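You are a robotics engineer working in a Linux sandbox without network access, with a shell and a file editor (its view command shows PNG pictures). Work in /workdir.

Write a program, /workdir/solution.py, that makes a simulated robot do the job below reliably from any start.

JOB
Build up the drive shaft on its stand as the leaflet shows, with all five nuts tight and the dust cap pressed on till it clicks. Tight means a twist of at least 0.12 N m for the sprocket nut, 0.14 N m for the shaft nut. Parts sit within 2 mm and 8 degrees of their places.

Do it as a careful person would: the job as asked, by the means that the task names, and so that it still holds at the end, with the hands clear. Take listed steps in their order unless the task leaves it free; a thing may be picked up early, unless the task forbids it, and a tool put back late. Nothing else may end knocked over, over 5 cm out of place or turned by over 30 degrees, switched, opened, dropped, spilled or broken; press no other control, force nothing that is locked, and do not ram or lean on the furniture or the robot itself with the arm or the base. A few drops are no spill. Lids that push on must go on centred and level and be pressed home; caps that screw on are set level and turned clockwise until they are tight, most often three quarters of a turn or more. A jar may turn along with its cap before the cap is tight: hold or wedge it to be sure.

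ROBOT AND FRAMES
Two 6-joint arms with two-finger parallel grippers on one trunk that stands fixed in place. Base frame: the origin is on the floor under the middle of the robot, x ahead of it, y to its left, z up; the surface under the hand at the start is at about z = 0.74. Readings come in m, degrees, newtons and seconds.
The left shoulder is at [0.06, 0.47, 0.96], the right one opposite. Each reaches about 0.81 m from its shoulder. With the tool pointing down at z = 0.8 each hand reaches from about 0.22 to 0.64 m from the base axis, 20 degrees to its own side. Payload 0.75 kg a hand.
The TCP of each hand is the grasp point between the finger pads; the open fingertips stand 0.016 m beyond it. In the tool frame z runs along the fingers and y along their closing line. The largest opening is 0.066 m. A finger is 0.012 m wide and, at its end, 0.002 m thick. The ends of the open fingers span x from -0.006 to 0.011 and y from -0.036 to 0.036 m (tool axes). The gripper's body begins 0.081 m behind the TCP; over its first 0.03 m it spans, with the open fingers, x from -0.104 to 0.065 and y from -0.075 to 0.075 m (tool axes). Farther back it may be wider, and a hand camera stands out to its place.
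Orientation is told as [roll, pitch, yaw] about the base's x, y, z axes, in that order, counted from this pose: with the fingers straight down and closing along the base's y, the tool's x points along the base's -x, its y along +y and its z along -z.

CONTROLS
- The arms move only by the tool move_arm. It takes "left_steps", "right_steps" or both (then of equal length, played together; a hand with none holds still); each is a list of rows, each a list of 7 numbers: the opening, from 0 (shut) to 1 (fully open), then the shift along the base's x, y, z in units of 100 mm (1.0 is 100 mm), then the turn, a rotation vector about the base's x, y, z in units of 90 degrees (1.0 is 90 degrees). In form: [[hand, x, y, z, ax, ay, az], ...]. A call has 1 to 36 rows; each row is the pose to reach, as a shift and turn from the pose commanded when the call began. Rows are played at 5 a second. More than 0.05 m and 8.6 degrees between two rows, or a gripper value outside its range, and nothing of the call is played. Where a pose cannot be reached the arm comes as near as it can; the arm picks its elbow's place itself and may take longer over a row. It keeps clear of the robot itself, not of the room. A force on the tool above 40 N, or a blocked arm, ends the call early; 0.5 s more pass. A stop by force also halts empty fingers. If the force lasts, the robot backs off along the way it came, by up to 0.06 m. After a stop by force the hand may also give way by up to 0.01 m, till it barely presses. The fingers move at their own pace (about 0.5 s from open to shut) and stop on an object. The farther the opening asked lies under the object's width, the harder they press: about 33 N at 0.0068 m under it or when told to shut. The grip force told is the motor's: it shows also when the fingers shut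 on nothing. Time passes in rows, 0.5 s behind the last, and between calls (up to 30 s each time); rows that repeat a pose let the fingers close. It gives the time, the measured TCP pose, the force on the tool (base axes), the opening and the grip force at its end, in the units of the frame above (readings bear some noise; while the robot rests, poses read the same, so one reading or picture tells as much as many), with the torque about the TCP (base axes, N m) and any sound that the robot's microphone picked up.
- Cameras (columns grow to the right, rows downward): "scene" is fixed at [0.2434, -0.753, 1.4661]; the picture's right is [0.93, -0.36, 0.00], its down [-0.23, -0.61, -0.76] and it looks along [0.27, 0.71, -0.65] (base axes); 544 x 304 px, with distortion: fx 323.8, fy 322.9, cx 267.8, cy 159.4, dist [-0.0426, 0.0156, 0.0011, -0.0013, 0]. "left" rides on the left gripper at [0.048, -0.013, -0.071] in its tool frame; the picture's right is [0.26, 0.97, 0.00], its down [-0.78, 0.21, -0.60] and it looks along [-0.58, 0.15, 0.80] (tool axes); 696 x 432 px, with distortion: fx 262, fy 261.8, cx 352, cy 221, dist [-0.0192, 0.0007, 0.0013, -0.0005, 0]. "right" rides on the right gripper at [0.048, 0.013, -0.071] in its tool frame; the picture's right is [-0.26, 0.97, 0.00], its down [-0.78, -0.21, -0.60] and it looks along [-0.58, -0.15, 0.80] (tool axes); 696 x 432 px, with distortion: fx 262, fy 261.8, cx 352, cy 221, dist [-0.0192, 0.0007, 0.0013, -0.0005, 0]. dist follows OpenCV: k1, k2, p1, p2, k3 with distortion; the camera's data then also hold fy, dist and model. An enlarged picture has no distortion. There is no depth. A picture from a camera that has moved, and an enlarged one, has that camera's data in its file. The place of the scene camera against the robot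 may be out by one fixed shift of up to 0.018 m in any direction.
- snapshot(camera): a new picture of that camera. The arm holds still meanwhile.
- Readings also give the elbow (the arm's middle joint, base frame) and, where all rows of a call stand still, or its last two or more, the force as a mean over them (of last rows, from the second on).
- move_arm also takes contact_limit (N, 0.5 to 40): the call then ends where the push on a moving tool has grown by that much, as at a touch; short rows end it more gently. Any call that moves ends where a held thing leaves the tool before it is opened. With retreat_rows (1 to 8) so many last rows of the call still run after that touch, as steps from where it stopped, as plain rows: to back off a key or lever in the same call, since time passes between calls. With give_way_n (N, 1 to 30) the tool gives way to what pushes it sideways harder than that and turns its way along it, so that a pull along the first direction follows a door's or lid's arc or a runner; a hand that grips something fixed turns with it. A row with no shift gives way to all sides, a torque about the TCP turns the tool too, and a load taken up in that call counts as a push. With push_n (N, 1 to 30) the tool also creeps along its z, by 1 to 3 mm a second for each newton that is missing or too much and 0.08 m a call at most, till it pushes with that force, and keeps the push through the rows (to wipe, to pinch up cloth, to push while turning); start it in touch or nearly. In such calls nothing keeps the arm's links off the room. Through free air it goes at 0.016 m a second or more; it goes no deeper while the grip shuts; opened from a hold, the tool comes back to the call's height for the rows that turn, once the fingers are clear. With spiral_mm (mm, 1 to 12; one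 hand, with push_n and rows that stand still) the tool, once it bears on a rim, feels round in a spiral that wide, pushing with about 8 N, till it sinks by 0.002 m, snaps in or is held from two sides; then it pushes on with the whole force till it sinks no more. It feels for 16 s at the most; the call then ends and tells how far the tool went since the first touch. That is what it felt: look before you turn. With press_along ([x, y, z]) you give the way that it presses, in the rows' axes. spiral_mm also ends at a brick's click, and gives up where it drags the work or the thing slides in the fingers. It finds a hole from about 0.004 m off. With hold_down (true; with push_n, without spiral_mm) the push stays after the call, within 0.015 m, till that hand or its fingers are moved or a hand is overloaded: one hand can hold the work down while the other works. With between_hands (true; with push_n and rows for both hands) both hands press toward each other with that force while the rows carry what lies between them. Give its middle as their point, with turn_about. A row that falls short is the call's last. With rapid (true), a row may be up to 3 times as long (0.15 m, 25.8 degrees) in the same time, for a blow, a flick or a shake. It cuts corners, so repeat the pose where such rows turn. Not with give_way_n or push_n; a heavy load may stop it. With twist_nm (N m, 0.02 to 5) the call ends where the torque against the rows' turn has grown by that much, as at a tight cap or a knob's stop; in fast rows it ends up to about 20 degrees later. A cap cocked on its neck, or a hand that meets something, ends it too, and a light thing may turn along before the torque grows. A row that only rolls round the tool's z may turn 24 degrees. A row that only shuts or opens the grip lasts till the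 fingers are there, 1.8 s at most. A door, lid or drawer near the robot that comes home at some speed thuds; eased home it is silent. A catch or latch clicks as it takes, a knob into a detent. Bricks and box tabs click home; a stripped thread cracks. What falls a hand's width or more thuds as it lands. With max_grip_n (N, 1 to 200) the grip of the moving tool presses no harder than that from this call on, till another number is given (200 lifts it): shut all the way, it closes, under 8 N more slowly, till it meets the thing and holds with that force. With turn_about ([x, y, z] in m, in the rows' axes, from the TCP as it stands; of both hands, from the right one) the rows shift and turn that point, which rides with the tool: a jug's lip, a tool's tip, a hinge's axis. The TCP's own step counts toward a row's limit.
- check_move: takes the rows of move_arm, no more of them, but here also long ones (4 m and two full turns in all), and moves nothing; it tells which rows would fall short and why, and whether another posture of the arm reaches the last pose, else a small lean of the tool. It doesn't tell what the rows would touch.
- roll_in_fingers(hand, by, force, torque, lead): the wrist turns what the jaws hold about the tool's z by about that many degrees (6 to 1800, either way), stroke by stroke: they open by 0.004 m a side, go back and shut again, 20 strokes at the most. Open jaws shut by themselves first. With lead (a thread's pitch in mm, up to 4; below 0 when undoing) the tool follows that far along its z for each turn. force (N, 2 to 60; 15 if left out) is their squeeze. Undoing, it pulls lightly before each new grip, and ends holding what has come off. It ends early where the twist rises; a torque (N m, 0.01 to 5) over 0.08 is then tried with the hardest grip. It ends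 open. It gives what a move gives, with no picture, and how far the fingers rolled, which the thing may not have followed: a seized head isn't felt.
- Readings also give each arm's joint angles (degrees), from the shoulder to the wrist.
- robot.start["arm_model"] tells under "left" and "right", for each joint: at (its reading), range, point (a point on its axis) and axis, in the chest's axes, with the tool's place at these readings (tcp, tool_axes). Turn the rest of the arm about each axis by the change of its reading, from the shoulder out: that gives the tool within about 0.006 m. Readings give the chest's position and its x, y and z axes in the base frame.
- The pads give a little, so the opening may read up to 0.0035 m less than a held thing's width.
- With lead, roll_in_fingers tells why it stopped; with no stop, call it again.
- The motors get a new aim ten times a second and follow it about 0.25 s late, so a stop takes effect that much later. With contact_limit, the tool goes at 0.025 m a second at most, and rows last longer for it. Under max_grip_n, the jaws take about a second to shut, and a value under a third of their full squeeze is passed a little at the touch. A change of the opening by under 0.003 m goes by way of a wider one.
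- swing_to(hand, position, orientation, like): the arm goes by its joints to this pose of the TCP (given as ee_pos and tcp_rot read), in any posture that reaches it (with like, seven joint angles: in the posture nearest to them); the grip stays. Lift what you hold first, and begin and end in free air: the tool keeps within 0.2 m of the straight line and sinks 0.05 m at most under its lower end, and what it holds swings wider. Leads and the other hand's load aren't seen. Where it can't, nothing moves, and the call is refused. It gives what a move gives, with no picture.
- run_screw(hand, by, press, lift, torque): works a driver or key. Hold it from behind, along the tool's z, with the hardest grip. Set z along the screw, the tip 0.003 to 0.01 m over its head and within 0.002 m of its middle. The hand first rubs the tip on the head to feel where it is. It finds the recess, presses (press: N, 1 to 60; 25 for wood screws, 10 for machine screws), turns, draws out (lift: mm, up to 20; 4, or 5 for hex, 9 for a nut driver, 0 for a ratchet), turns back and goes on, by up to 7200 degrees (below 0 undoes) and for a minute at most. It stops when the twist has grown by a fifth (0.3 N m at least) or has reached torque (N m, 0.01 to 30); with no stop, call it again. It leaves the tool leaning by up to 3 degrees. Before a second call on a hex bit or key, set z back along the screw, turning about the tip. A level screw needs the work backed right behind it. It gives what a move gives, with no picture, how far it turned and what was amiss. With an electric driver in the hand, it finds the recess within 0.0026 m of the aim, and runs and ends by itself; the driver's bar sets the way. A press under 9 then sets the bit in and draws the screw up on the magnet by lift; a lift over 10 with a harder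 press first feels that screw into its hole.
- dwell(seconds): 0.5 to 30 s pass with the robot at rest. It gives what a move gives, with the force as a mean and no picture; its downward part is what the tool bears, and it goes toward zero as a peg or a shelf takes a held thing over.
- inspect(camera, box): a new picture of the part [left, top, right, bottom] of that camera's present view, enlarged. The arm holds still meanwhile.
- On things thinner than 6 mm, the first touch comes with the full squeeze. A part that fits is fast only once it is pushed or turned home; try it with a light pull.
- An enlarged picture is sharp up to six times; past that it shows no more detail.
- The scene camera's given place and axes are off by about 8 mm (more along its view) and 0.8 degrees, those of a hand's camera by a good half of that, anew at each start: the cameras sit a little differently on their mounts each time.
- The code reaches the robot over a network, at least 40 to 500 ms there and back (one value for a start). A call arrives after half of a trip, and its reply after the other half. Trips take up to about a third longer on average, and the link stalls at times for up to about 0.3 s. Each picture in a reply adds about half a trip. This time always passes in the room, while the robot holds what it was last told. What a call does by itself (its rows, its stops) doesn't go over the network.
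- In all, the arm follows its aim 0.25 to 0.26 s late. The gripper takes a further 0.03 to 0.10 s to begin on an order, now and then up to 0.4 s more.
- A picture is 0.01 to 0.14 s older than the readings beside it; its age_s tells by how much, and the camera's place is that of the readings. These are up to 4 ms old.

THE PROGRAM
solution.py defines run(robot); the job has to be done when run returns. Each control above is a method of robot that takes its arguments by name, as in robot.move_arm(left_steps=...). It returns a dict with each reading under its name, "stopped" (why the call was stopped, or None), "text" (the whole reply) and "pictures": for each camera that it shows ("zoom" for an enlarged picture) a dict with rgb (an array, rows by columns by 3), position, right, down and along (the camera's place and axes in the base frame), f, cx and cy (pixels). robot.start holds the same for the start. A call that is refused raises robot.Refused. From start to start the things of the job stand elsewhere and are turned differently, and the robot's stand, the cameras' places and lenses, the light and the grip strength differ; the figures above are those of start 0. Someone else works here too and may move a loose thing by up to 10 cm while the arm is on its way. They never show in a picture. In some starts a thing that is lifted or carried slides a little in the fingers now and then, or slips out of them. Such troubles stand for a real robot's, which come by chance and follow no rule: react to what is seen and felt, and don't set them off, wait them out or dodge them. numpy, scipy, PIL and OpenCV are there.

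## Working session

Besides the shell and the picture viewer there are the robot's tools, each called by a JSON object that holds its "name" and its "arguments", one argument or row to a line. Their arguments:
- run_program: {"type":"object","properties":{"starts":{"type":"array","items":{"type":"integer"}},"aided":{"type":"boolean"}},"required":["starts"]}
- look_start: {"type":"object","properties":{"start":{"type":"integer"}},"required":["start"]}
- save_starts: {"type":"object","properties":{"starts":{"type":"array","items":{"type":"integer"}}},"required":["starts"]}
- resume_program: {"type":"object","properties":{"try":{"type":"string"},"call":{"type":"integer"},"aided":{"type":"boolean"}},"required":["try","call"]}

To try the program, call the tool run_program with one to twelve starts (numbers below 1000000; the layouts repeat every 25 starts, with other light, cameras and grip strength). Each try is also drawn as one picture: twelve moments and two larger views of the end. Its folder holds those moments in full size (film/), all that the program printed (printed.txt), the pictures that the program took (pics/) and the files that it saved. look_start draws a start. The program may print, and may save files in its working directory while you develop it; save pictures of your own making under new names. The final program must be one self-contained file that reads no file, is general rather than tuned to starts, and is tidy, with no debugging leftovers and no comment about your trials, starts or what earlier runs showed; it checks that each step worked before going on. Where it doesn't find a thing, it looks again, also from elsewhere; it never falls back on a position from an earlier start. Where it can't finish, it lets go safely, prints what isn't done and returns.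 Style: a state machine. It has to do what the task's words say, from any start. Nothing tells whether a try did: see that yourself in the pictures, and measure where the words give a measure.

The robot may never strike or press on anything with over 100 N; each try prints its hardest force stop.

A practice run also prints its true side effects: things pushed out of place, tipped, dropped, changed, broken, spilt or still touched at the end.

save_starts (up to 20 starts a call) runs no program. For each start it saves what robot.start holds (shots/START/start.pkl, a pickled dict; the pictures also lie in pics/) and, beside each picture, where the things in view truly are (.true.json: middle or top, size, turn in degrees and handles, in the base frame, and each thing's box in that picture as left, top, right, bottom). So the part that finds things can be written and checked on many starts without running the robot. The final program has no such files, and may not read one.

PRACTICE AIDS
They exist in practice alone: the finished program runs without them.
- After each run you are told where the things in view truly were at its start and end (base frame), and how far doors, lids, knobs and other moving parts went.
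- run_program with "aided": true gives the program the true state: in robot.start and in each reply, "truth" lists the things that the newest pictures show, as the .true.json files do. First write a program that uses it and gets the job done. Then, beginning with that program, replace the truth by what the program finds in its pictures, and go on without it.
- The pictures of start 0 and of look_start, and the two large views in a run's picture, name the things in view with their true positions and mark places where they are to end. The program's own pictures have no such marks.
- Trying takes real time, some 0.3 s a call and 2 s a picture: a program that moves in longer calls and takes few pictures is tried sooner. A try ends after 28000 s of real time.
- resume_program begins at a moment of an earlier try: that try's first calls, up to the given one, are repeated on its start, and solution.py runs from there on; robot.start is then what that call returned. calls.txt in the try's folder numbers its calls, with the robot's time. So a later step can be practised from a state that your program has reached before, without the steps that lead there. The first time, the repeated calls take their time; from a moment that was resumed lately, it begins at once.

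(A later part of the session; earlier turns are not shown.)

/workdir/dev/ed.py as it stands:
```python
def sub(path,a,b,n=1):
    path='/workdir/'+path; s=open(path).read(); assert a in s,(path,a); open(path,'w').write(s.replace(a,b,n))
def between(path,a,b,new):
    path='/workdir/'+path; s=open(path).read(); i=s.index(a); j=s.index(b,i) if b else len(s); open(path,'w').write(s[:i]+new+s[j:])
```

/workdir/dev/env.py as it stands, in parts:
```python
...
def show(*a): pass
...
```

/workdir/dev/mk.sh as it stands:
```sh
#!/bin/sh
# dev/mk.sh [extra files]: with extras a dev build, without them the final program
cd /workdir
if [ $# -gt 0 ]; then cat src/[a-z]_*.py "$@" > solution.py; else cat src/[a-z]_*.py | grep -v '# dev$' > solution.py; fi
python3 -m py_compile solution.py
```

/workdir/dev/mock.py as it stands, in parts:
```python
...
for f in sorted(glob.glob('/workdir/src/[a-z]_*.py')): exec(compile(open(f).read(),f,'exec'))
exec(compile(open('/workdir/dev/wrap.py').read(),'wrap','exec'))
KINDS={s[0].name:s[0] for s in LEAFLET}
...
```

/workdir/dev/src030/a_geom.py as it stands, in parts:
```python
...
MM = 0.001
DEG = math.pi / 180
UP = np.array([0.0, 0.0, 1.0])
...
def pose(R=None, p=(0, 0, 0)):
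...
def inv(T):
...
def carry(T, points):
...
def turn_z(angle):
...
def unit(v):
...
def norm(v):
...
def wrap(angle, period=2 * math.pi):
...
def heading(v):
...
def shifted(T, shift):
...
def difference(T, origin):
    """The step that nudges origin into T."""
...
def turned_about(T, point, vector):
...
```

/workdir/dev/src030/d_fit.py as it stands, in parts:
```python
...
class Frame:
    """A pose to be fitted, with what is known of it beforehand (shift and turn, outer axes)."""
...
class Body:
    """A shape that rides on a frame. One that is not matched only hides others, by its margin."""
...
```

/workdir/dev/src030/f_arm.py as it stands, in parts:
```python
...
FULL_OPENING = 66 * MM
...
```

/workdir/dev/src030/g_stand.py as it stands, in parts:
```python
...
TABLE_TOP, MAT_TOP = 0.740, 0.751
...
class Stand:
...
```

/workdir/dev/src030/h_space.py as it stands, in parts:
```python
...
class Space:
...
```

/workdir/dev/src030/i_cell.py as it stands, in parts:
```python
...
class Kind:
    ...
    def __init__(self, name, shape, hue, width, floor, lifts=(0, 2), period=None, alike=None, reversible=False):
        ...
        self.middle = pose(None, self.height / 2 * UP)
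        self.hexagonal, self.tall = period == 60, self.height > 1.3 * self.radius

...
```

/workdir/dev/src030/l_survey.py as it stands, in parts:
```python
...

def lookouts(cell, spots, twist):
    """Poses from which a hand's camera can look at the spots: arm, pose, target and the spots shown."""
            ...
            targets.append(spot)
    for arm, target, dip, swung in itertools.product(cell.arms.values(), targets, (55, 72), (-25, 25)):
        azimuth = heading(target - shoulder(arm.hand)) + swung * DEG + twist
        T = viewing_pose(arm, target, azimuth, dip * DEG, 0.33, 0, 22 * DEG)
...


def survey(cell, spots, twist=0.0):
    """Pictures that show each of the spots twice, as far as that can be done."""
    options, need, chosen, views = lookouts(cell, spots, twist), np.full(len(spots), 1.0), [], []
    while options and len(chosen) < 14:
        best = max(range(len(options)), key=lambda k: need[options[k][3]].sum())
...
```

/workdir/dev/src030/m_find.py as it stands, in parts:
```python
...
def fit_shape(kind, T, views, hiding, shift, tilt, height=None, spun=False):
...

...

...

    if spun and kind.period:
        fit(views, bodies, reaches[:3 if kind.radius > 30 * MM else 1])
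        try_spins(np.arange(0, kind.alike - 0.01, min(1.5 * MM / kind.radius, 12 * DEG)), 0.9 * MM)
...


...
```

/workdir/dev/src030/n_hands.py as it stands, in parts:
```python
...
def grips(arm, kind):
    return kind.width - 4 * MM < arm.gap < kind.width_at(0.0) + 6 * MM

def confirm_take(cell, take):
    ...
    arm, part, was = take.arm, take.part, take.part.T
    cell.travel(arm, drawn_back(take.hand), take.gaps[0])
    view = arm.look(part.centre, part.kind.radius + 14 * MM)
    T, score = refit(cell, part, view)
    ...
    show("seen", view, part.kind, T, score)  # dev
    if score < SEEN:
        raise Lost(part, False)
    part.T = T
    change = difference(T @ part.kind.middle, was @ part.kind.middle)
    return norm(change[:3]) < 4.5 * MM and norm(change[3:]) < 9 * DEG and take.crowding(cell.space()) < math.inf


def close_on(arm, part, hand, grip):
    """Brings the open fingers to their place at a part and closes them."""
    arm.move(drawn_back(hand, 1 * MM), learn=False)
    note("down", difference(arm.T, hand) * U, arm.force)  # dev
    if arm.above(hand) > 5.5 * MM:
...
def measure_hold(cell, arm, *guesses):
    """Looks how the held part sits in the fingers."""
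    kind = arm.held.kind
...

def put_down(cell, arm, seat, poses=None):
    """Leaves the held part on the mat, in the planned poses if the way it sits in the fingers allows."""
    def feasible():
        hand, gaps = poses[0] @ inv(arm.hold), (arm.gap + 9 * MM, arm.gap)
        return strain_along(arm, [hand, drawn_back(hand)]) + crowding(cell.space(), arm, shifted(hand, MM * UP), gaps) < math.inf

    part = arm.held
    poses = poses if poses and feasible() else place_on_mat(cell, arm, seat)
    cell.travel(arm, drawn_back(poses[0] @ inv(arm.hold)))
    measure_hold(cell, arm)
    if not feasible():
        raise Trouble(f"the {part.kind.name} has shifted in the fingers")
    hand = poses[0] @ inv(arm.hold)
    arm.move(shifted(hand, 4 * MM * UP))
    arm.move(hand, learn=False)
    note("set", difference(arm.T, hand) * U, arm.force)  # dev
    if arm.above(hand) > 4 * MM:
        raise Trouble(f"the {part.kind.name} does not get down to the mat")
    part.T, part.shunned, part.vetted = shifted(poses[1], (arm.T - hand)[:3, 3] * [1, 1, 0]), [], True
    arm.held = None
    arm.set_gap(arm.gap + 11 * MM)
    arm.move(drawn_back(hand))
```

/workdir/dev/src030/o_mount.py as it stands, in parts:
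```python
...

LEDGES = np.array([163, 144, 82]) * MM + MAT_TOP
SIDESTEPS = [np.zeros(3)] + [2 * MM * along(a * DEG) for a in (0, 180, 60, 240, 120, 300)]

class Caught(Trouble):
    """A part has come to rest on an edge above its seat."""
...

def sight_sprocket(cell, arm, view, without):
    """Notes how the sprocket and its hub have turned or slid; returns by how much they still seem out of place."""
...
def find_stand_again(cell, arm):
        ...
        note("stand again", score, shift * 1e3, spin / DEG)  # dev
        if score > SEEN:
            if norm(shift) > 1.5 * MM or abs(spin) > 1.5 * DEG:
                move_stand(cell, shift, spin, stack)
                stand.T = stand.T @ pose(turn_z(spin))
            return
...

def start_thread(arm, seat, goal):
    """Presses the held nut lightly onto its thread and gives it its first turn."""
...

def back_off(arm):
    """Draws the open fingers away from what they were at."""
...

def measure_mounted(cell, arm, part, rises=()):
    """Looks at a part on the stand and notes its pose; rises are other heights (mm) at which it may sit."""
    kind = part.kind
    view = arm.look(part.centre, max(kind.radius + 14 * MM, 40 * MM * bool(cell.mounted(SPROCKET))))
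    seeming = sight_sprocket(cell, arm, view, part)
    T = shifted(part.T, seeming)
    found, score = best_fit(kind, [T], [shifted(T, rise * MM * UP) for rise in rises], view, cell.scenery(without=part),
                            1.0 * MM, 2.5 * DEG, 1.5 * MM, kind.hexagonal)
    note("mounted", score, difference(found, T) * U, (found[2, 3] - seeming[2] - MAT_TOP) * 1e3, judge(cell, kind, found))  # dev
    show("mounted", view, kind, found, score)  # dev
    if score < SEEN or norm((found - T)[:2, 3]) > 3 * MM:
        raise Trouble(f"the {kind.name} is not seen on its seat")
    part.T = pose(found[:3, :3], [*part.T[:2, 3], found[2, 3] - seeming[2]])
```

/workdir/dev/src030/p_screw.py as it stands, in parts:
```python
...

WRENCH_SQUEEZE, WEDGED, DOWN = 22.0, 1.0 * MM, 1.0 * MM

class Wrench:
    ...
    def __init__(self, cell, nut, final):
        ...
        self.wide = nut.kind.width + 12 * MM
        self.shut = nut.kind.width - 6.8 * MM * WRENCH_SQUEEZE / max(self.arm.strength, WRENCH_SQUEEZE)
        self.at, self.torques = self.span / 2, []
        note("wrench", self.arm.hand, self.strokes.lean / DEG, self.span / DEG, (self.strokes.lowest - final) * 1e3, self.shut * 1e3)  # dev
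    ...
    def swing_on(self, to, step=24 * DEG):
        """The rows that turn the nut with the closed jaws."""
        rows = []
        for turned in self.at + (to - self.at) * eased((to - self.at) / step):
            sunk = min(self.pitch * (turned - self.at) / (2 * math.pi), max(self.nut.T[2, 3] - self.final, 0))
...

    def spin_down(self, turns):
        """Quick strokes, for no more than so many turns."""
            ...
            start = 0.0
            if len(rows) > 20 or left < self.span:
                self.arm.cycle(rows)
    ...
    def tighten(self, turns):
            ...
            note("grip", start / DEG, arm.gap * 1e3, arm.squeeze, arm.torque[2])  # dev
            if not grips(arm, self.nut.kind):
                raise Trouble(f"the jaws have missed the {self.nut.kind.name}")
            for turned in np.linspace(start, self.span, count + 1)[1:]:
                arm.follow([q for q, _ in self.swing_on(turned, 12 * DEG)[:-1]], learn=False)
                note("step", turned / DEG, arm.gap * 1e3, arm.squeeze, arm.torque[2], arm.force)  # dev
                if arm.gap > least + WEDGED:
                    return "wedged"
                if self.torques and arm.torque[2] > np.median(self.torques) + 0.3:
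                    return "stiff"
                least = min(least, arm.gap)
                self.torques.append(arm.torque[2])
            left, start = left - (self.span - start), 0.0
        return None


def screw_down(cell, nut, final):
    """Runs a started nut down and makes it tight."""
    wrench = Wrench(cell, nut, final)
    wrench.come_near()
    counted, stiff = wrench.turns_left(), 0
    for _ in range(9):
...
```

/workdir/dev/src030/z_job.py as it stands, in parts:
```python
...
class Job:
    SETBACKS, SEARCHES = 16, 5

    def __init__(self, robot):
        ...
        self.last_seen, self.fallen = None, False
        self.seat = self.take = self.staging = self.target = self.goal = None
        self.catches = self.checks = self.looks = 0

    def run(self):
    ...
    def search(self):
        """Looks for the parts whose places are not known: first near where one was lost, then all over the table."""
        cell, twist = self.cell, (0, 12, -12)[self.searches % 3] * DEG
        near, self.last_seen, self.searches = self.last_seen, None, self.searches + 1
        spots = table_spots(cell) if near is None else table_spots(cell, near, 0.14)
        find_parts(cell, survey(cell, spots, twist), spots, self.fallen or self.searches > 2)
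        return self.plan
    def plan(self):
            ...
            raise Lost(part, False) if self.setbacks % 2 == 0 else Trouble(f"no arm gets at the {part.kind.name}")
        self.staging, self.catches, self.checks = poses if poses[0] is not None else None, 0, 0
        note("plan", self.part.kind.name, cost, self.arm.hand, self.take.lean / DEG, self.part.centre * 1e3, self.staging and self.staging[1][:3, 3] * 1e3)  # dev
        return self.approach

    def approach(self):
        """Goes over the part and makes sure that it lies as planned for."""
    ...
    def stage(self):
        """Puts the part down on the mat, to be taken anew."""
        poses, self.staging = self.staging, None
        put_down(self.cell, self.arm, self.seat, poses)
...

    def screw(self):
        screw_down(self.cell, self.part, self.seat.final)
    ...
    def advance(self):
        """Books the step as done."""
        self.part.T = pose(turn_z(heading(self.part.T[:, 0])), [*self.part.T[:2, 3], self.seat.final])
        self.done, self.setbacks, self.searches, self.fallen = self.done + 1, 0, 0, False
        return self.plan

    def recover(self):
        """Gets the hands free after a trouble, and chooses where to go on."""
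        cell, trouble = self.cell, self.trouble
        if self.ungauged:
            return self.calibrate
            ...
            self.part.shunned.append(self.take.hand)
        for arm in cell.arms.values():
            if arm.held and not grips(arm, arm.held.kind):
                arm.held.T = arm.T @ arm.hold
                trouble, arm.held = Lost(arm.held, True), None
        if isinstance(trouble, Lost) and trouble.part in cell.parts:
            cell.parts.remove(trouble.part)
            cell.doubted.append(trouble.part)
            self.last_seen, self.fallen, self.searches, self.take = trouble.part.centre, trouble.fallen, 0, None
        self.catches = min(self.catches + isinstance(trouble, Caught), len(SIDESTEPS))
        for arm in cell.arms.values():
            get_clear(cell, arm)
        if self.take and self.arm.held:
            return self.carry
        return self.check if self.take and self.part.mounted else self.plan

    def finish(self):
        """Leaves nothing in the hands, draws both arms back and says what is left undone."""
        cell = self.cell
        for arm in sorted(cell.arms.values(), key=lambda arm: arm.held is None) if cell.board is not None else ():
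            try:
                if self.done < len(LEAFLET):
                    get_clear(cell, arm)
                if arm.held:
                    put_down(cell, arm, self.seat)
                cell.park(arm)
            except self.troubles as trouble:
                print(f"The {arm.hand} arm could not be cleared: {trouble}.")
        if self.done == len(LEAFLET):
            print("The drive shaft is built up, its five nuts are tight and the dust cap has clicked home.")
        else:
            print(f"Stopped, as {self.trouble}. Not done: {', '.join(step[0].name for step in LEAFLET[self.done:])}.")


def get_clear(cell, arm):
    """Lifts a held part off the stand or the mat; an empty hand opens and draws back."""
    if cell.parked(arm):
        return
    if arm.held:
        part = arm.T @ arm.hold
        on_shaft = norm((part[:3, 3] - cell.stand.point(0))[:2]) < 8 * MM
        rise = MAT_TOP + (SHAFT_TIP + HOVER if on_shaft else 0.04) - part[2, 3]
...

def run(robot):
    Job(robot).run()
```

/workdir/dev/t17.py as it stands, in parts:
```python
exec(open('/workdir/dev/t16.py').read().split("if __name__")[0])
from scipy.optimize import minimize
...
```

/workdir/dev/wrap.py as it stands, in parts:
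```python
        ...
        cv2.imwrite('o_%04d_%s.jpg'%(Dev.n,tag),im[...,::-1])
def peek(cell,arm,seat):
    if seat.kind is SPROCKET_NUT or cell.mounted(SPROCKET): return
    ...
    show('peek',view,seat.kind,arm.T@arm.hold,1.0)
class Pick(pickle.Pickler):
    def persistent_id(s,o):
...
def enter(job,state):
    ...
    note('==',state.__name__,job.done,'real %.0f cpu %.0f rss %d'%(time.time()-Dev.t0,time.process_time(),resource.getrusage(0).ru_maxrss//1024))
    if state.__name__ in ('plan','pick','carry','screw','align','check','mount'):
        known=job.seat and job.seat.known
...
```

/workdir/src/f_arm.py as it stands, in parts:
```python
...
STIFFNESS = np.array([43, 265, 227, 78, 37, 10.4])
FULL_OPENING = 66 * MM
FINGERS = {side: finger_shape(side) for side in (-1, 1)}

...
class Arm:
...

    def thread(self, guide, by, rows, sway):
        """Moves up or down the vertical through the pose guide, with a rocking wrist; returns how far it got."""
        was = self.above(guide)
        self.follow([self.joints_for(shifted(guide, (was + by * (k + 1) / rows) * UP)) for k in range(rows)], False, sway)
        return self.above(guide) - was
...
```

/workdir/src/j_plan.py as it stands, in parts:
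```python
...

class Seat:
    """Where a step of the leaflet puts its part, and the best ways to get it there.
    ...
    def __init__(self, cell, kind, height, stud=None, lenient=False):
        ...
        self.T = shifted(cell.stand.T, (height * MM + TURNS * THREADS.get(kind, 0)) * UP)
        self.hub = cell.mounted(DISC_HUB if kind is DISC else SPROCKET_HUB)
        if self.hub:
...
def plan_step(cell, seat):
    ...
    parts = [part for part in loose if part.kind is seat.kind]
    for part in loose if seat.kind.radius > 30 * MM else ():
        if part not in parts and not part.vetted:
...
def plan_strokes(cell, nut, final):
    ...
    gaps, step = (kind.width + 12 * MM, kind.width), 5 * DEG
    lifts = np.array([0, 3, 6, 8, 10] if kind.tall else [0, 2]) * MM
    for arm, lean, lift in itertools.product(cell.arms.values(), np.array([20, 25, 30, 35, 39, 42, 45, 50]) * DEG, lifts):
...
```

```bash
cd /workdir && grep -n "SEEN" src/m_find.py | head -3 && cat > /tmp/e1.py <<'EOF'
import sys; sys.path.insert(0,'/workdir/dev')
from ed import *
# ---- f_arm
sub('src/f_arm.py','''    def thread(self, guide''','''    def descend(self, T):
        """Moves down to T through what should be free air; tells whether it was."""
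        self.move(T, learn=False)
        free = self.above(T) < 5.5 * MM
        if free:
            self.leads.learn(self.aim, self.q, self.way)
        return free

    def thread(self, guide''')
sub('src/f_arm.py','''    def thread(self, guide, by, rows, sway):''','''    def thread(self, guide, by, rows):''')
sub('src/f_arm.py','''for k in range(rows)], False, sway)''','''for k in range(rows)], False, SWAY)''')
sub('src/f_arm.py','''FULL_OPENING = 66 * MM
''','''FULL_OPENING, SWAY = 66 * MM, 2.2 * MM
''')
# ---- n_hands
sub('src/n_hands.py','kind.width_at(0.0) + 6 * MM','kind.width_at(0.0) + 1.2 * MM')
sub('src/n_hands.py','''    cell.travel(arm, drawn_back(take.hand), take.gaps[0])
''','''    planned = take.crowding(cell.space(), lenient=True)
    cell.travel(arm, drawn_back(take.hand), take.gaps[0])
''')
sub('src/n_hands.py','''    return norm(change[:3]) < 4.5 * MM and norm(change[3:]) < 9 * DEG and take.crowding(cell.space()) < math.inf
''','''    return norm(change[:3]) < 4.5 * MM and norm(change[3:]) < 9 * DEG \\
        and take.crowding(cell.space(), lenient=True) < planned + 1.5
''')
sub('src/n_hands.py','''    arm.move(drawn_back(hand, 1 * MM), learn=False)
''','''    over = drawn_back(hand, min(carry(part.T, part.kind.skin)[:, 2].max() - hand[2, 3] + 8 * MM, 25 * MM))
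    if arm.descend(over):
        note("over", difference(arm.T, over) * U)  # dev
        arm.settle(over, (1.5, 1.5, 3.0))
        arm.move(drawn_back(hand, 1 * MM), learn=False)
''')
between('src/n_hands.py','def put_down',None,'''def put_down(cell, arm, seat, poses=None):
    """Leaves the held part on the mat, in the planned poses if the way it sits in the fingers allows."""
    def feasible():
        hand, gaps = poses[0] @ inv(arm.hold), (arm.gap + 9 * MM, arm.gap)
        return strain_along(arm, [hand, drawn_back(hand)], True) \\
            + crowding(cell.space(), arm, shifted(hand, MM * UP), gaps, True) < math.inf

    part = arm.held
    poses = poses if poses and feasible() else place_on_mat(cell, arm, seat)
    cell.travel(arm, drawn_back(poses[0] @ inv(arm.hold)))
    measure_hold(cell, arm)
    if not feasible():
        raise Trouble(f"the {part.kind.name} has shifted in the fingers")
    hand = poses[0] @ inv(arm.hold)
    if arm.descend(shifted(hand, 5 * MM * UP)):
        arm.move(hand, learn=False)
    note("set", difference(arm.T, hand) * U, arm.force)  # dev
    if arm.above(hand) > 14 * MM:
        raise Trouble(f"the {part.kind.name} does not get down to the mat")
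    part.T, part.shunned, part.vetted = shifted(poses[1], (arm.T - hand)[:3, 3] * [1, 1, 0]), [], True
    arm.held = None
    arm.set_gap(arm.gap + 11 * MM)
    arm.move(drawn_back(hand))
''')
sub('src/n_hands.py','''    """Looks how the held part sits in the fingers."""''','''    """Looks how the held part sits in the fingers; tells whether it was seen there."""''')
sub('src/n_hands.py','''    if score < SEEN:
        raise Trouble(f"the {kind.name} is not seen in the fingers")
    arm.hold = inv(hand) @ (unspun(found, T) if kind.hexagonal else found)
    return view  # dev
''','''    if score > SEEN:
        arm.hold = inv(hand) @ (unspun(found, T) if kind.hexagonal else found)
    return score > SEEN
''')
# ---- o_mount
between('src/o_mount.py','LEDGES =','class Caught','''# What is tried in turn when a part stalls: a shift toward the shoulder and one aside (mm), and a twist (degrees)
NUDGES = [(0.7, 0, 0), (1.6, 0, 3), (0.7, 1.2, -3), (0.7, -1.2, 6), (-0.7, 0, -6)]


''')
between('src/o_mount.py','def sight_sprocket','def start_thread','''def sight_stack(cell, arm, view, part):
    """Fits a view to the shaft and all that is on it but one part; tells whether they were seen.

    A small shift is put down to the arm, a large one to the stand, and a turn to the play of the hub.
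    """
    stack, hub = [each for each in cell.parts if each.mounted], hub_under(cell, part.kind)
    wheel = [each for each in stack if each is hub or each.kind in (SPROCKET, SPROCKET_NUT)]
    group = [(SHAFT, cell.stand.T, True)] + [
        (each.kind.shape, each.T, not each.kind.hexagonal and (each in wheel or not each.kind.period))
        for each in stack if each is not part]
    hiding = [Body(part.kind.shape, Frame(arm.T @ arm.hold if arm.held else part.T), None, False, 1.5 * MM)]
    centre = hub.centre if hub else cell.stand.point(0.16)
    for doubt in (1.5 * MM, 5 * MM):
        score, moved = fit_group(view, group, hiding, centre, doubt, (0, -5, 5) if hub else (0,))
        shift = carry(moved, centre) - centre
        note("stack", score, shift * 1e3, heading(moved[:, 0]) / DEG)  # dev
        show("stack", view, hub.kind if hub else part.kind, moved @ hub.T if hub else hiding[0].T, score)  # dev
        if score > SEEN and abs(shift[2]) < 3.5 * MM:
            slid = shift * [1, 1, 0] * (norm(shift[:2]) > 3 * MM)
            move_stand(cell, slid, heading(moved[:, 0]), wheel)
            arm.correct(shift - slid)
            view.frame.T = arm.T
            return True
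    return False


def sight_seat(cell, arm, seat, part):
    view = arm.look(seat.T[:3, 3] + (seat.mouth + 6 * MM * (not seat.hub)) * UP, (50 if seat.hub else 35) * MM)
    return sight_stack(cell, arm, view, part)


def find_stand_again(cell, arm):
    """Looks at the stand from the side and notes whether it has moved."""
    stand, space = cell.stand, cell.space()
    for gauging in GAUGING:
        T = gauging_pose(arm, stand, *gauging)
        q = arm.model.joints_for(T)
        if q is None or min(space.room(arm, q, arm.gap)) < 0.03:
            continue
        cell.travel(arm, T)
        view, stack = arm.look(stand.point(0.07), 0.125), [part for part in cell.parts if part.mounted]
        group = [(PLATE, stand.T, True), (SHAFT, stand.T, False), *((part.kind.shape, part.T, False) for part in stack)]
        hiding = [Body(part.kind.shape, Frame(part.T), None, False) for part in cell.at_rest() if not part.mounted]
        score, moved = max((fit_group(view, group, hiding, stand.point(0), shift, spins)
                            for shift, spins in ((2 * MM, (0,)), (12 * MM, (0, -10, 10, -20)))), key=lambda result: result[0])
        shift, spin = (carry(moved, stand.point(0)) - stand.point(0)) * [1, 1, 0], heading(moved[:, 0])
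        note("stand again", score, shift * 1e3, spin / DEG)  # dev
        if score > SEEN:
            if norm(shift) > 3.5 * MM or abs(spin) > 2.5 * DEG:
                move_stand(cell, shift, spin, stack)
                stand.T = stand.T @ pose(turn_z(spin))
            return


def biased(arm, hand, inward, aside=0.0):
    """The hand's pose shifted by so many mm. A part that bears outward on the shaft locks as it is pushed down."""
    way = unit((shoulder(arm.hand) - hand[:3, 3]) * [1, 1, 0])
    return shifted(hand, (inward * way + aside * np.cross(UP, way)) * MM)


def bring_over(arm, seat, T):
    """Takes the held part down to just above where its way to T gets narrow."""
    guide = biased(arm, T @ inv(arm.hold), *NUDGES[0][:2])
    for height in [seat.rise] * (seat.rise > seat.mouth + 10 * MM) + [seat.mouth]:
        over = shifted(guide, (height + 4.5 * MM) * UP)
        if not arm.descend(over):
            raise Caught(f"the {seat.kind.name} has struck the shaft")
        note("free", difference(arm.T, over) * U)  # dev
        arm.settle(over, (1.5, 1.5, 2.5))


def lower(arm, seat, T, drop):
    """Works the held part down to drop above T, step by step; returns the hand's pose at T as it ends up turned."""
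    goal, stalls = T @ inv(arm.hold), 0
    while arm.above(goal) > drop + 2 * MM:
        height, (inward, aside, twist) = arm.above(goal), NUDGES[stalls]
        near = height > seat.mouth - 10 * MM
        if near and seat.keyed:
            goal = turned_about(T @ inv(arm.hold), T[:3, 3], twist * DEG * UP)
        step = min(max(height - seat.mouth + 5 * MM, 6.5 * MM) if near else 20 * MM,
                   height - drop + (0.5 if drop else 2.5) * MM)
        made = -arm.thread(biased(arm, goal, inward, aside), -step, 6)
        note("lower", stalls, (height - seat.mouth) * 1e3, step * 1e3, made * 1e3, (height - made - drop) * 1e3, difference(arm.T, goal)[:2] * 1e3, arm.force)  # dev
        if made < min(1.5 * MM, step / 2):
            if height - made < min(drop + 3.5 * MM, seat.mouth - 1.2 * MM):
                break
            stalls += 1
            if stalls == len(NUDGES):
                raise Caught(f"the {seat.kind.name} sticks on its way down")
    return goal


def lift_off(cell, arm):
    """Works the held part up and off the shaft; tells whether it came free."""
    guide, stalls = biased(arm, arm.T, -NUDGES[0][0]), 0
    while stalls < 3 and (arm.T @ arm.hold)[2, 3] < cell.stand.point(SHAFT_TIP + 4 * MM)[2]:
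        made = arm.thread(guide, 14 * MM, 6)
        note("lift", made * 1e3, arm.force)  # dev
        stalls += made < 2 * MM
    return stalls < 3


''')
between('src/o_mount.py','def measure_mounted',None,'''def measure_mounted(cell, arm, part, rises=()):
    """Looks at a part on the stand and notes its pose; rises are other heights (mm) at which it may sit."""
    kind, on_wheel = part.kind, cell.mounted(SPROCKET) not in (None, part)
    view = arm.look(part.centre, max(kind.radius + 14 * MM, 40 * MM * on_wheel))
    if on_wheel:
        sight_stack(cell, arm, view, part)
    T = part.T
    found, score = best_fit(kind, [T], [shifted(T, rise * MM * UP) for rise in rises], view, cell.scenery(without=part),
                            1.0 * MM, 2.5 * DEG, 1.5 * MM, kind.hexagonal)
    note("mounted", score, difference(found, T) * U, (found[2, 3] - MAT_TOP) * 1e3, judge(cell, kind, found))  # dev
    show("mounted", view, kind, found, score)  # dev
    if score < SEEN or norm((found - T)[:2, 3]) > 3.5 * MM:
        raise Trouble(f"the {kind.name} is not seen on its seat")
    part.T = pose(found[:3, :3], [*T[:2, 3], found[2, 3]])
''')
# ---- j_plan
sub('src/j_plan.py','''class Seat:''','''def hub_under(cell, kind):
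    """The hub on whose turn the place of such a part depends, if there is one."""
    return cell.mounted(DISC_HUB if kind is DISC else SPROCKET_HUB)


class Seat:''')
sub('src/j_plan.py','self.hub = cell.mounted(DISC_HUB if kind is DISC else SPROCKET_HUB)','self.hub = hub_under(cell, kind)')
sub('src/j_plan.py','[0, 3, 6, 8, 10] if kind.tall','[4, 6, 8, 10] if kind.tall')
sub('src/j_plan.py','seat.kind.radius > 30 * MM','seat.kind.wide')
sub('src/i_cell.py','self.hexagonal, self.tall = period == 60, self.height > 1.3 * self.radius','self.hexagonal, self.tall, self.wide = period == 60, self.height > 1.3 * self.radius, self.radius > 30 * MM')
sub('src/m_find.py','kind.radius > 30 * MM else 1','kind.wide else 1')
# ---- l_survey
sub('src/l_survey.py','def lookouts(cell, spots, twist):','def lookouts(cell, spots, twist, dips):')
sub('src/l_survey.py','targets, (55, 72), (-25, 25))','targets, dips, (-25, 25))')
sub('src/l_survey.py','azimuth = heading(target - shoulder(arm.hand)) + swung * DEG + twist','azimuth = heading(target - shoulder(arm.hand)) + (swung + twist) * DEG')
sub('src/l_survey.py','''def survey(cell, spots, twist=0.0):
    """Pictures that show each of the spots twice, as far as that can be done."""
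    options, need, chosen, views = lookouts(cell, spots, twist), np.full(len(spots), 1.0), [], []
''','''def survey(cell, spots, attempt):
    """Pictures that show each of the spots twice, as far as that can be done; each attempt looks from other places."""
    options = lookouts(cell, spots, (0, 12, -12)[attempt % 3], ((55, 72), (42, 62))[attempt % 2])
    need, chosen, views = np.full(len(spots), 1.0), [], []
''')
EOF
python3 /tmp/e1.py && grep -n "radius > 30" src/*.py
```

```text
9:UNSEEN = len(HUES)
10:RECOGNISED, SEEN, WELL_SEEN = 0.39, 0.32, 0.55
23:    """The hues, but UNSEEN on known things, and where grey may be the floor or the leaflet."""
src/i_cell.py:21:        self.hexagonal, self.tall, self.wide = period == 60, self.height > 1.3 * self.radius, self.radius > 30 * MM
```

```bash
cd /workdir && cat > /tmp/e2.py <<'EOF'
import sys; sys.path.insert(0,'/workdir/dev')
from ed import *
# ---- p_screw
sub('src/p_screw.py','WRENCH_SQUEEZE, WEDGED, DOWN = 22.0, 1.0 * MM, 1.0 * MM','WRENCH_SQUEEZE, WEDGED, DOWN, TIGHT = 23.0, 1.0 * MM, 1.2 * MM, 0.17')
sub('src/p_screw.py','WRENCH_SQUEEZE / max(self.arm.strength, WRENCH_SQUEEZE)','WRENCH_SQUEEZE / self.arm.strength')
sub('src/p_screw.py','self.at, self.torques = self.span / 2, []','self.at, self.torques, self.twist = self.span / 2, [], 0.0')
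sub('src/p_screw.py','''    def spin_down(self, turns):''','''    def watch(self):
        """Makes sure that the jaws are on the nut, and trims their height."""
        arm, miss = self.arm, (self.arm.T - self.hand(self.at))[:3, 3]
        if not grips(arm, self.nut.kind) or arm.squeeze < 5 or norm(miss) > 7 * MM:
            raise Trouble(f"the jaws have missed the {self.nut.kind.name}")
        arm.leads.lift(-0.6 * miss[2])

    def spin_down(self, turns):''')
sub('src/p_screw.py','if len(rows) > 20 or left < self.span:','if len(rows) > 20 or left < self.span or not self.torques:')
sub('src/p_screw.py','''                rows = []
                if self.arm.gap''','''                self.watch()
                rows = []
                if self.arm.gap''')
sub('src/p_screw.py','''            if not grips(arm, self.nut.kind):
                raise Trouble(f"the jaws have missed the {self.nut.kind.name}")
            for turned''','''            self.watch()
            for turned''')
sub('src/p_screw.py','''                if arm.gap > least + WEDGED:
                    return "wedged"
                if self.torques and arm.torque[2] > np.median(self.torques) + 0.3:
                    return "stiff"
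                least = min(least, arm.gap)
                self.torques.append(arm.torque[2])
''','''                self.torques.append(arm.torque[2])
                self.twist = max(self.torques[-3:]) - np.median(self.torques)
                if arm.gap > least + WEDGED:
                    return "wedged"
                if arm.torque[2] > np.median(self.torques) + 0.3:
                    return "stiff"
                least = min(least, arm.gap)
''')
between('src/p_screw.py','    counted, stiff = wrench',None,'''    counted, endings = wrench.turns_left(), 0
    for _ in range(10):
        seen, ending = wrench.turns_left(), None
        left = seen if seen > counted + 1 else min(seen, counted)
        if left > 1.05:
            wrench.spin_down(min(left - 0.6, 3.05))
        else:
            ending = wrench.tighten(1.0)
        counted = wrench.turns_left() - seen + left
        wrench.look()
        note("round", ending, seen, counted, wrench.turns_left(), wrench.twist)  # dev
        if ending and nut.T[2, 3] < final + DOWN:
            endings += 1
            if endings > 1 or ending == "wedged" and wrench.twist > TIGHT:
                return back_off(wrench.arm)
    raise Trouble(f"the {nut.kind.name} does not get tight")
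''')
# ---- z_job
sub('src/z_job.py','SETBACKS, SEARCHES = 16, 5','SETBACKS, SEARCHES, TRIES = 16, 5, 3')
sub('src/z_job.py','''        self.seat = self.take = self.staging = self.target = self.goal = None
        self.catches = self.checks = self.looks = 0
''','''        self.seat = self.take = self.staging = self.target = self.previewer = self.released = None
        self.tries = self.checks = self.looks = 0
''')
sub('src/z_job.py','''        cell, twist = self.cell, (0, 12, -12)[self.searches % 3] * DEG
        near, self.last_seen, self.searches = self.last_seen, None, self.searches + 1
''','''        cell, near, self.last_seen, self.searches = self.cell, self.last_seen, None, self.searches + 1
''')
sub('src/z_job.py','survey(cell, spots, twist)','survey(cell, spots, self.searches - 1)')
sub('src/z_job.py','self.staging, self.catches, self.checks = poses','self.staging, self.tries, self.checks = poses')
sub('src/z_job.py','''        return self.approach

''','''        in_doubt = self.part.kind.wide or self.setbacks >= self.TRIES
        return self.preview if in_doubt and not self.staging and self.previewer is not self.arm else self.approach

    def preview(self):
        """Looks at the seat while the hand is empty and hides nothing."""
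        cell, arm, grip = self.cell, self.arm, self.take.grip
        self.previewer = arm
        if self.setbacks >= self.TRIES:
            find_stand_again(cell, arm)
        seat = Seat(cell, *LEAFLET[self.done])
        cell.travel(arm, withdrawn(shifted(seat.best(arm, grip)[1] @ grip, seat.mouth * UP)), FULL_OPENING)
        sight_seat(cell, arm, seat, self.part)
        return self.approach

''')
between('src/z_job.py','        poses, self.staging = self.staging, None','    def screw(self)','''        poses, self.staging, self.previewer = self.staging, None, None
        put_down(self.cell, self.arm, self.seat, poses)
        return self.plan

    def carry(self):
        """Brings the part over its seat."""
        self.seat, self.tries = Seat(self.cell, *LEAFLET[self.done], lenient=True), self.tries + 1
        cost, self.target, _ = self.seat.best(self.arm, inv(self.arm.hold))
        note("carry", cost)  # dev
        if cost == math.inf or self.part.kind is not self.seat.kind or self.tries > self.TRIES:
            return self.stage
        self.cell.travel(self.arm, shifted(self.target @ inv(self.arm.hold), (self.seat.rise + HOVER) * UP))
        return self.align

    def align(self):
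        """Looks at the part and its seat once more, and takes the part down as far as it has room."""
        cell, arm, part = self.cell, self.arm, self.part
        if not measure_hold(cell, arm):
            raise Trouble(f"the {part.kind.name} is not seen in the fingers")
        if not part.kind.wide and not sight_seat(cell, arm, self.seat, part) and part.kind is SPROCKET_NUT:
            raise Trouble("the sprocket is not seen in its place")
        self.seat = Seat(cell, *LEAFLET[self.done], lenient=True)
        self.target = pose(self.target[:3, :3], self.seat.T[:3, 3])
        if self.seat.judge(arm, self.target @ inv(arm.hold))[0] == math.inf:
            raise Trouble(f"the {part.kind.name} has shifted in the fingers")
        bring_over(arm, self.seat, self.target)
        return self.mount

    def mount(self):
        """Slides the part onto its seat, starts its thread or presses it home, and lets go."""
        arm, part, seat = self.arm, self.part, self.seat
        arm.sounds.clear()
        goal = lower(arm, seat, self.target, seat.judge(arm, self.target @ inv(arm.hold))[1])
        part.T = self.released = pose((goal @ arm.hold)[:3, :3], seat.T[:3, 3])
        if part.kind in THREADS:
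            start_thread(arm, seat, goal)
        elif part.kind is CAP:
            press_cap(arm, goal)
        part.mounted = True
        let_go(arm, part.kind)
        return self.check

    def check(self):
        """Looks whether the part sits on its seat; if it is not seen at once, from farther off and where it was let go."""
        cell, arm, part = self.cell, self.arm, self.part
        self.checks += 1
        if self.checks > 4:
            raise Lost(part, True)
        if self.checks > 2:
            find_stand_again(cell, arm)
            self.seat = Seat(cell, *LEAFLET[self.done], lenient=True)
        if self.checks > 1:
            part.T = pose(part.T[:3, :3], [*self.seat.T[:2, 3], (self.released, self.seat.T)[self.checks % 2][2, 3]])
            place = pose(self.target[:3, :3], part.T[:3, 3])
            cell.travel(arm, withdrawn(place @ inv(arm.hold), APPROACH + 8 * MM * self.checks))
        measure_mounted(cell, arm, part, [rise for rise in (3.5, 7, 11, 15, 20, -3) if rise < self.seat.rise / MM + 2])
        self.checks, self.released = 0, part.T
        high = part.T[2, 3] - self.seat.T[2, 3]
        if high > (2.5 if part.kind in THREADS else 1.9) * MM or part.kind is CAP and not clicked(arm):
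            self.trouble, self.setbacks = Trouble(f"the {part.kind.name} does not reach its seat"), self.setbacks + 1
            return self.regrip if self.setbacks <= self.SETBACKS else self.finish
        return self.screw if part.kind in THREADS else self.advance

    def regrip(self):
        """Takes hold again of a part that has not reached its seat."""
        arm, part = self.arm, self.part
        place = pose(self.target[:3, :3], part.T[:3, 3])
        hand = place @ self.take.grip
        self.cell.travel(arm, withdrawn(hand), part.kind.width + 9 * MM)
        close_on(arm, part, hand, inv(unspun(place, part.T) if self.seat.keyed else place) @ hand)
        self.tries = 0
        return self.mount

''')
between('src/z_job.py','        """Books the step as done."""','    def recover','''        """Books the step as done."""
        part, hub = self.part, self.seat.hub
        part.T = pose(turn_z(heading(part.T[:, 0])), [*part.T[:2, 3], self.seat.final])
        if hub and self.seat.keyed:
            hub.T = hub.T @ pose(turn_z(wrap(heading(part.T[:, 0]) - heading(hub.T[:, 0]), part.kind.period)))
        self.done, self.setbacks, self.searches, self.fallen, self.previewer = self.done + 1, 0, 0, False, None
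        return self.plan

''')
between('src/z_job.py','        self.catches = min(','def run(robot)','''        for arm in cell.arms.values():
            held = arm.held
            get_clear(cell, arm)
            if held and held.mounted:
                self.released = held.T
        if self.take and self.arm.held:
            return self.carry
        return self.check if self.take and self.part.mounted else self.plan

    def finish(self):
        """Leaves nothing in the hands, draws both arms back and says what is left undone."""
        cell = self.cell
        for arm in sorted(cell.arms.values(), key=lambda arm: arm.held is None) if cell.board is not None else ():
            for attempt in range(4):
                try:
                    if attempt or self.done < len(LEAFLET):
                        get_clear(cell, arm)
                    if arm.held:
                        put_down(cell, arm, self.seat) if attempt < 2 else leave_below(arm)
                    cell.park(arm)
                    break
                except self.troubles as trouble:
                    print(f"Trouble in clearing the {arm.hand} arm: {trouble}.")
        if self.done == len(LEAFLET):
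            print("The drive shaft is built up, its five nuts are tight and the dust cap has clicked home.")
        else:
            print(f"Stopped, as {self.trouble}. Not done: {', '.join(step[0].name for step in LEAFLET[self.done:])}.")


def get_clear(cell, arm):
    """Lifts a held part off the stand or the mat, unless it sticks on the shaft; an empty hand opens and draws back."""
    if cell.parked(arm):
        return
    if arm.held:
        part, T = arm.held, arm.T @ arm.hold
        if norm((T[:3, 3] - cell.stand.point(0))[:2]) > 8 * MM:
            arm.move(shifted(arm.T, max(MAT_TOP + 0.04 - T[2, 3], 15 * MM) * UP), 0.01, learn=False)
        elif not lift_off(cell, arm):
            part.T, part.mounted = pose(T[:3, :3], cell.stand.point((arm.T @ arm.hold)[2, 3] - MAT_TOP)), True
            let_go(arm, part.kind)
        return
    if arm.squeeze > 3:
        arm.move(arm.T, learn=False)
        arm.set_gap(arm.gap + 9 * MM)
    if min(cell.space().room(arm, arm.q, arm.gap)) < 0.02:
        back_off(arm)


''')
sub('src/o_mount.py','''def back_off(arm):''','''def leave_below(arm):
    """Sets the held part down on whatever is below it."""
    guide = arm.T
    while arm.thread(guide, -10 * MM, 3) < -3 * MM and arm.T[2, 3] > TABLE_TOP:
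        pass
    let_go(arm, arm.held.kind)


def back_off(arm):''')
# ---- dev
between('dev/wrap.py','def peek','class Pick','')
sub('dev/wrap.py',"('plan','pick','carry','screw','align','check','mount')","('plan','pick','carry','screw','align','check','mount','preview')")
EOF
python3 /tmp/e2.py && dev/mk.sh dev/wrap.py && export OMP_NUM_THREADS=1 && (time python3 dev/mock.py 25) 2>&1 | tail -5; grep -E "TROUBLE|CRASH|MOCK|END" /tmp/mock25/log.txt | head; sed -n '/== approach 0/,/== plan 1 /p' /tmp/mock25/log.txt | cut -c1-150
```

```text
real	0m6.428s
user	0m5.972s
sys	0m0.143s
75 128s CRASH Traceback (most recent call last):
75 128s END real 6 cpu 6
63 104s == approach 0 real 5 cpu 6 rss 108
66 117s seen 0.70 [0.0 0.0 0.0 0.0 0.0 0.0] 
66 117s == pick 0 real 5 cpu 6 rss 108
67 119s over [0.2 -0.3 0.9 -0.1 -0.1 0.0]
68 120s down [0.2 -0.2 1.7 -0.1 -0.1 0.0] [0.0 0.0 0.0]
69 121s settled [0.2 -0.1 0.7 -0.1 -0.1 0.0]
70 122s closed 39.00 30 [0.2 -0.1 0.7 -0.1 -0.1 0.0]
72 124s hold 0.70 [-0.0 0.0 -0.0 -0.0 -0.0 -0.0] 39.00 
72 124s == carry 0 real 5 cpu 6 rss 108
72 124s carry 0.43
73 128s == align 0 real 6 cpu 6 rss 108
74 128s hold 0.70 [0.0 0.0 0.0 -0.0 -0.0 -0.0] 39.00 
75 128s stack 0.70 [0.0 0.0 0.0] 0.00
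75 128s CRASH Traceback (most recent call last):
  File "wrap", line 90, in run
  File "/workdir/src/z_job.py", line 23, in run
    state = state()
  File "/workdir/src/z_job.py", line 127, in align
    bring_over(arm, self.seat, self.target)
    ~~~~~~~~~~^^^^^^^^^^^^^^^^^^^^^^^^^^^^^
  File "/workdir/src/o_mount.py", line 99, in bring_over
    for height in [seat.rise] * (seat.rise > seat.mouth + 10 * MM) + [seat.mouth]:
                  ~~~~~~~~~~~~^~~~~~~~~~~~~~~~~~~~~~~~~~~~~~~~~~~~
TypeError: can't multiply sequence by non-int of type 'numpy.bool'

75 128s END real 6 cpu 6
```

```bash
cd /workdir && python3 - <<'EOF'
import sys; sys.path.insert(0,'/workdir/dev')
from ed import *
sub('src/o_mount.py','for height in [seat.rise] * (seat.rise > seat.mouth + 10 * MM) + [seat.mouth]:','for height in (seat.rise, seat.mouth) if seat.rise > seat.mouth + 10 * MM else (seat.mouth,):')
EOF
export OMP_NUM_THREADS=1; (python3 dev/mock.py 25 > /tmp/o25 2>&1 &  python3 dev/mock.py 30 > /tmp/o30 2>&1; wait); cat /tmp/o25 /tmp/o30 | tail; grep -E "TROUBLE|CRASH|MOCK|END" /tmp/mock25/log.txt /tmp/mock30/log.txt | head; sed -n '/== align 0/,/== plan 1 /p' /tmp/mock25/log.txt | cut -c1-150
```

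```text
The drive shaft is built up, its five nuts are tight and the dust cap has clicked home.
The drive shaft is built up, its five nuts are tight and the dust cap has clicked home.
/tmp/mock25/log.txt:254 439s TROUBLE Caught the blue sprocket hub has struck the shaft @ align:127 bring_over:102
/tmp/mock25/log.txt:391 714s MOCK jump [4.9 1.9 -2.2 -21.9 3.7 37.6]
/tmp/mock25/log.txt:392 717s MOCK jump [-5.5 -0.8 0.5 25.1 -0.4 -42.6]
/tmp/mock25/log.txt:392 717s MOCK jump [5.5 0.9 -0.5 -25.2 0.4 42.6]
/tmp/mock25/log.txt:392 717s MOCK jump [-5.5 -0.8 0.5 25.2 -0.4 -42.6]
/tmp/mock25/log.txt:392 717s MOCK jump [5.5 0.9 -0.5 -25.2 0.4 42.6]
/tmp/mock25/log.txt:393 725s MOCK jump [-5.5 -0.8 0.5 25.3 -0.4 -42.8]
/tmp/mock25/log.txt:393 725s MOCK jump [5.5 0.9 -0.5 -25.3 0.4 42.8]
/tmp/mock25/log.txt:393 725s MOCK jump [-5.5 -0.8 0.5 25.3 -0.4 -42.8]
/tmp/mock25/log.txt:393 725s MOCK jump [5.5 0.9 -0.5 -25.3 0.4 42.8]
73 128s == align 0 real 5 cpu 5 rss 107
74 128s hold 0.70 [0.0 0.0 0.0 -0.0 -0.0 -0.0] 39.00 
75 128s stack 0.70 [0.0 0.0 0.0] 0.00
76 130s free [0.1 0.1 -0.2 0.0 0.0 -0.0]
77 132s free [0.1 0.1 0.2 -0.0 -0.0 0.0]
77 132s == mount 0 real 5 cpu 5 rss 107
78 134s lower 0 4.68 9.68 9.47 121.21 [-0.3 0.6] [0.0 0.0 0.0]
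79 136s lower 0 -4.79 6.50 6.20 115.01 [-0.3 0.6] [0.0 0.0 0.0]
80 138s lower 0 -10.99 20.00 19.42 95.59 [-0.2 0.6] [0.0 0.0 0.0]
81 140s lower 0 -30.41 20.00 19.12 76.47 [-0.3 0.4] [0.0 0.0 0.0]
82 142s lower 0 -49.53 20.00 18.82 57.65 [-0.2 0.4] [0.0 0.0 0.0]
83 144s lower 0 -68.35 20.00 18.52 39.13 [-0.0 0.4] [0.0 0.0 0.0]
84 146s lower 0 -86.87 20.00 18.30 20.83 [0.1 0.4] [0.0 0.0 0.0]
85 148s lower 0 -105.17 20.00 18.01 2.81 [0.1 0.2] [0.0 0.0 0.0]
86 150s lower 0 -123.19 5.31 3.30 -0.49 [0.3 0.2] [0.0 0.0 0.0]
88 154s == check 0 real 5 cpu 5 rss 107
89 154s mounted 0.70 [0.0 0.0 0.0 0.0 0.0 0.0] 28.00 
89 154s == advance 0 real 5 cpu 5 rss 107
89 154s == plan 1 real 5 cpu 5 rss 107
```

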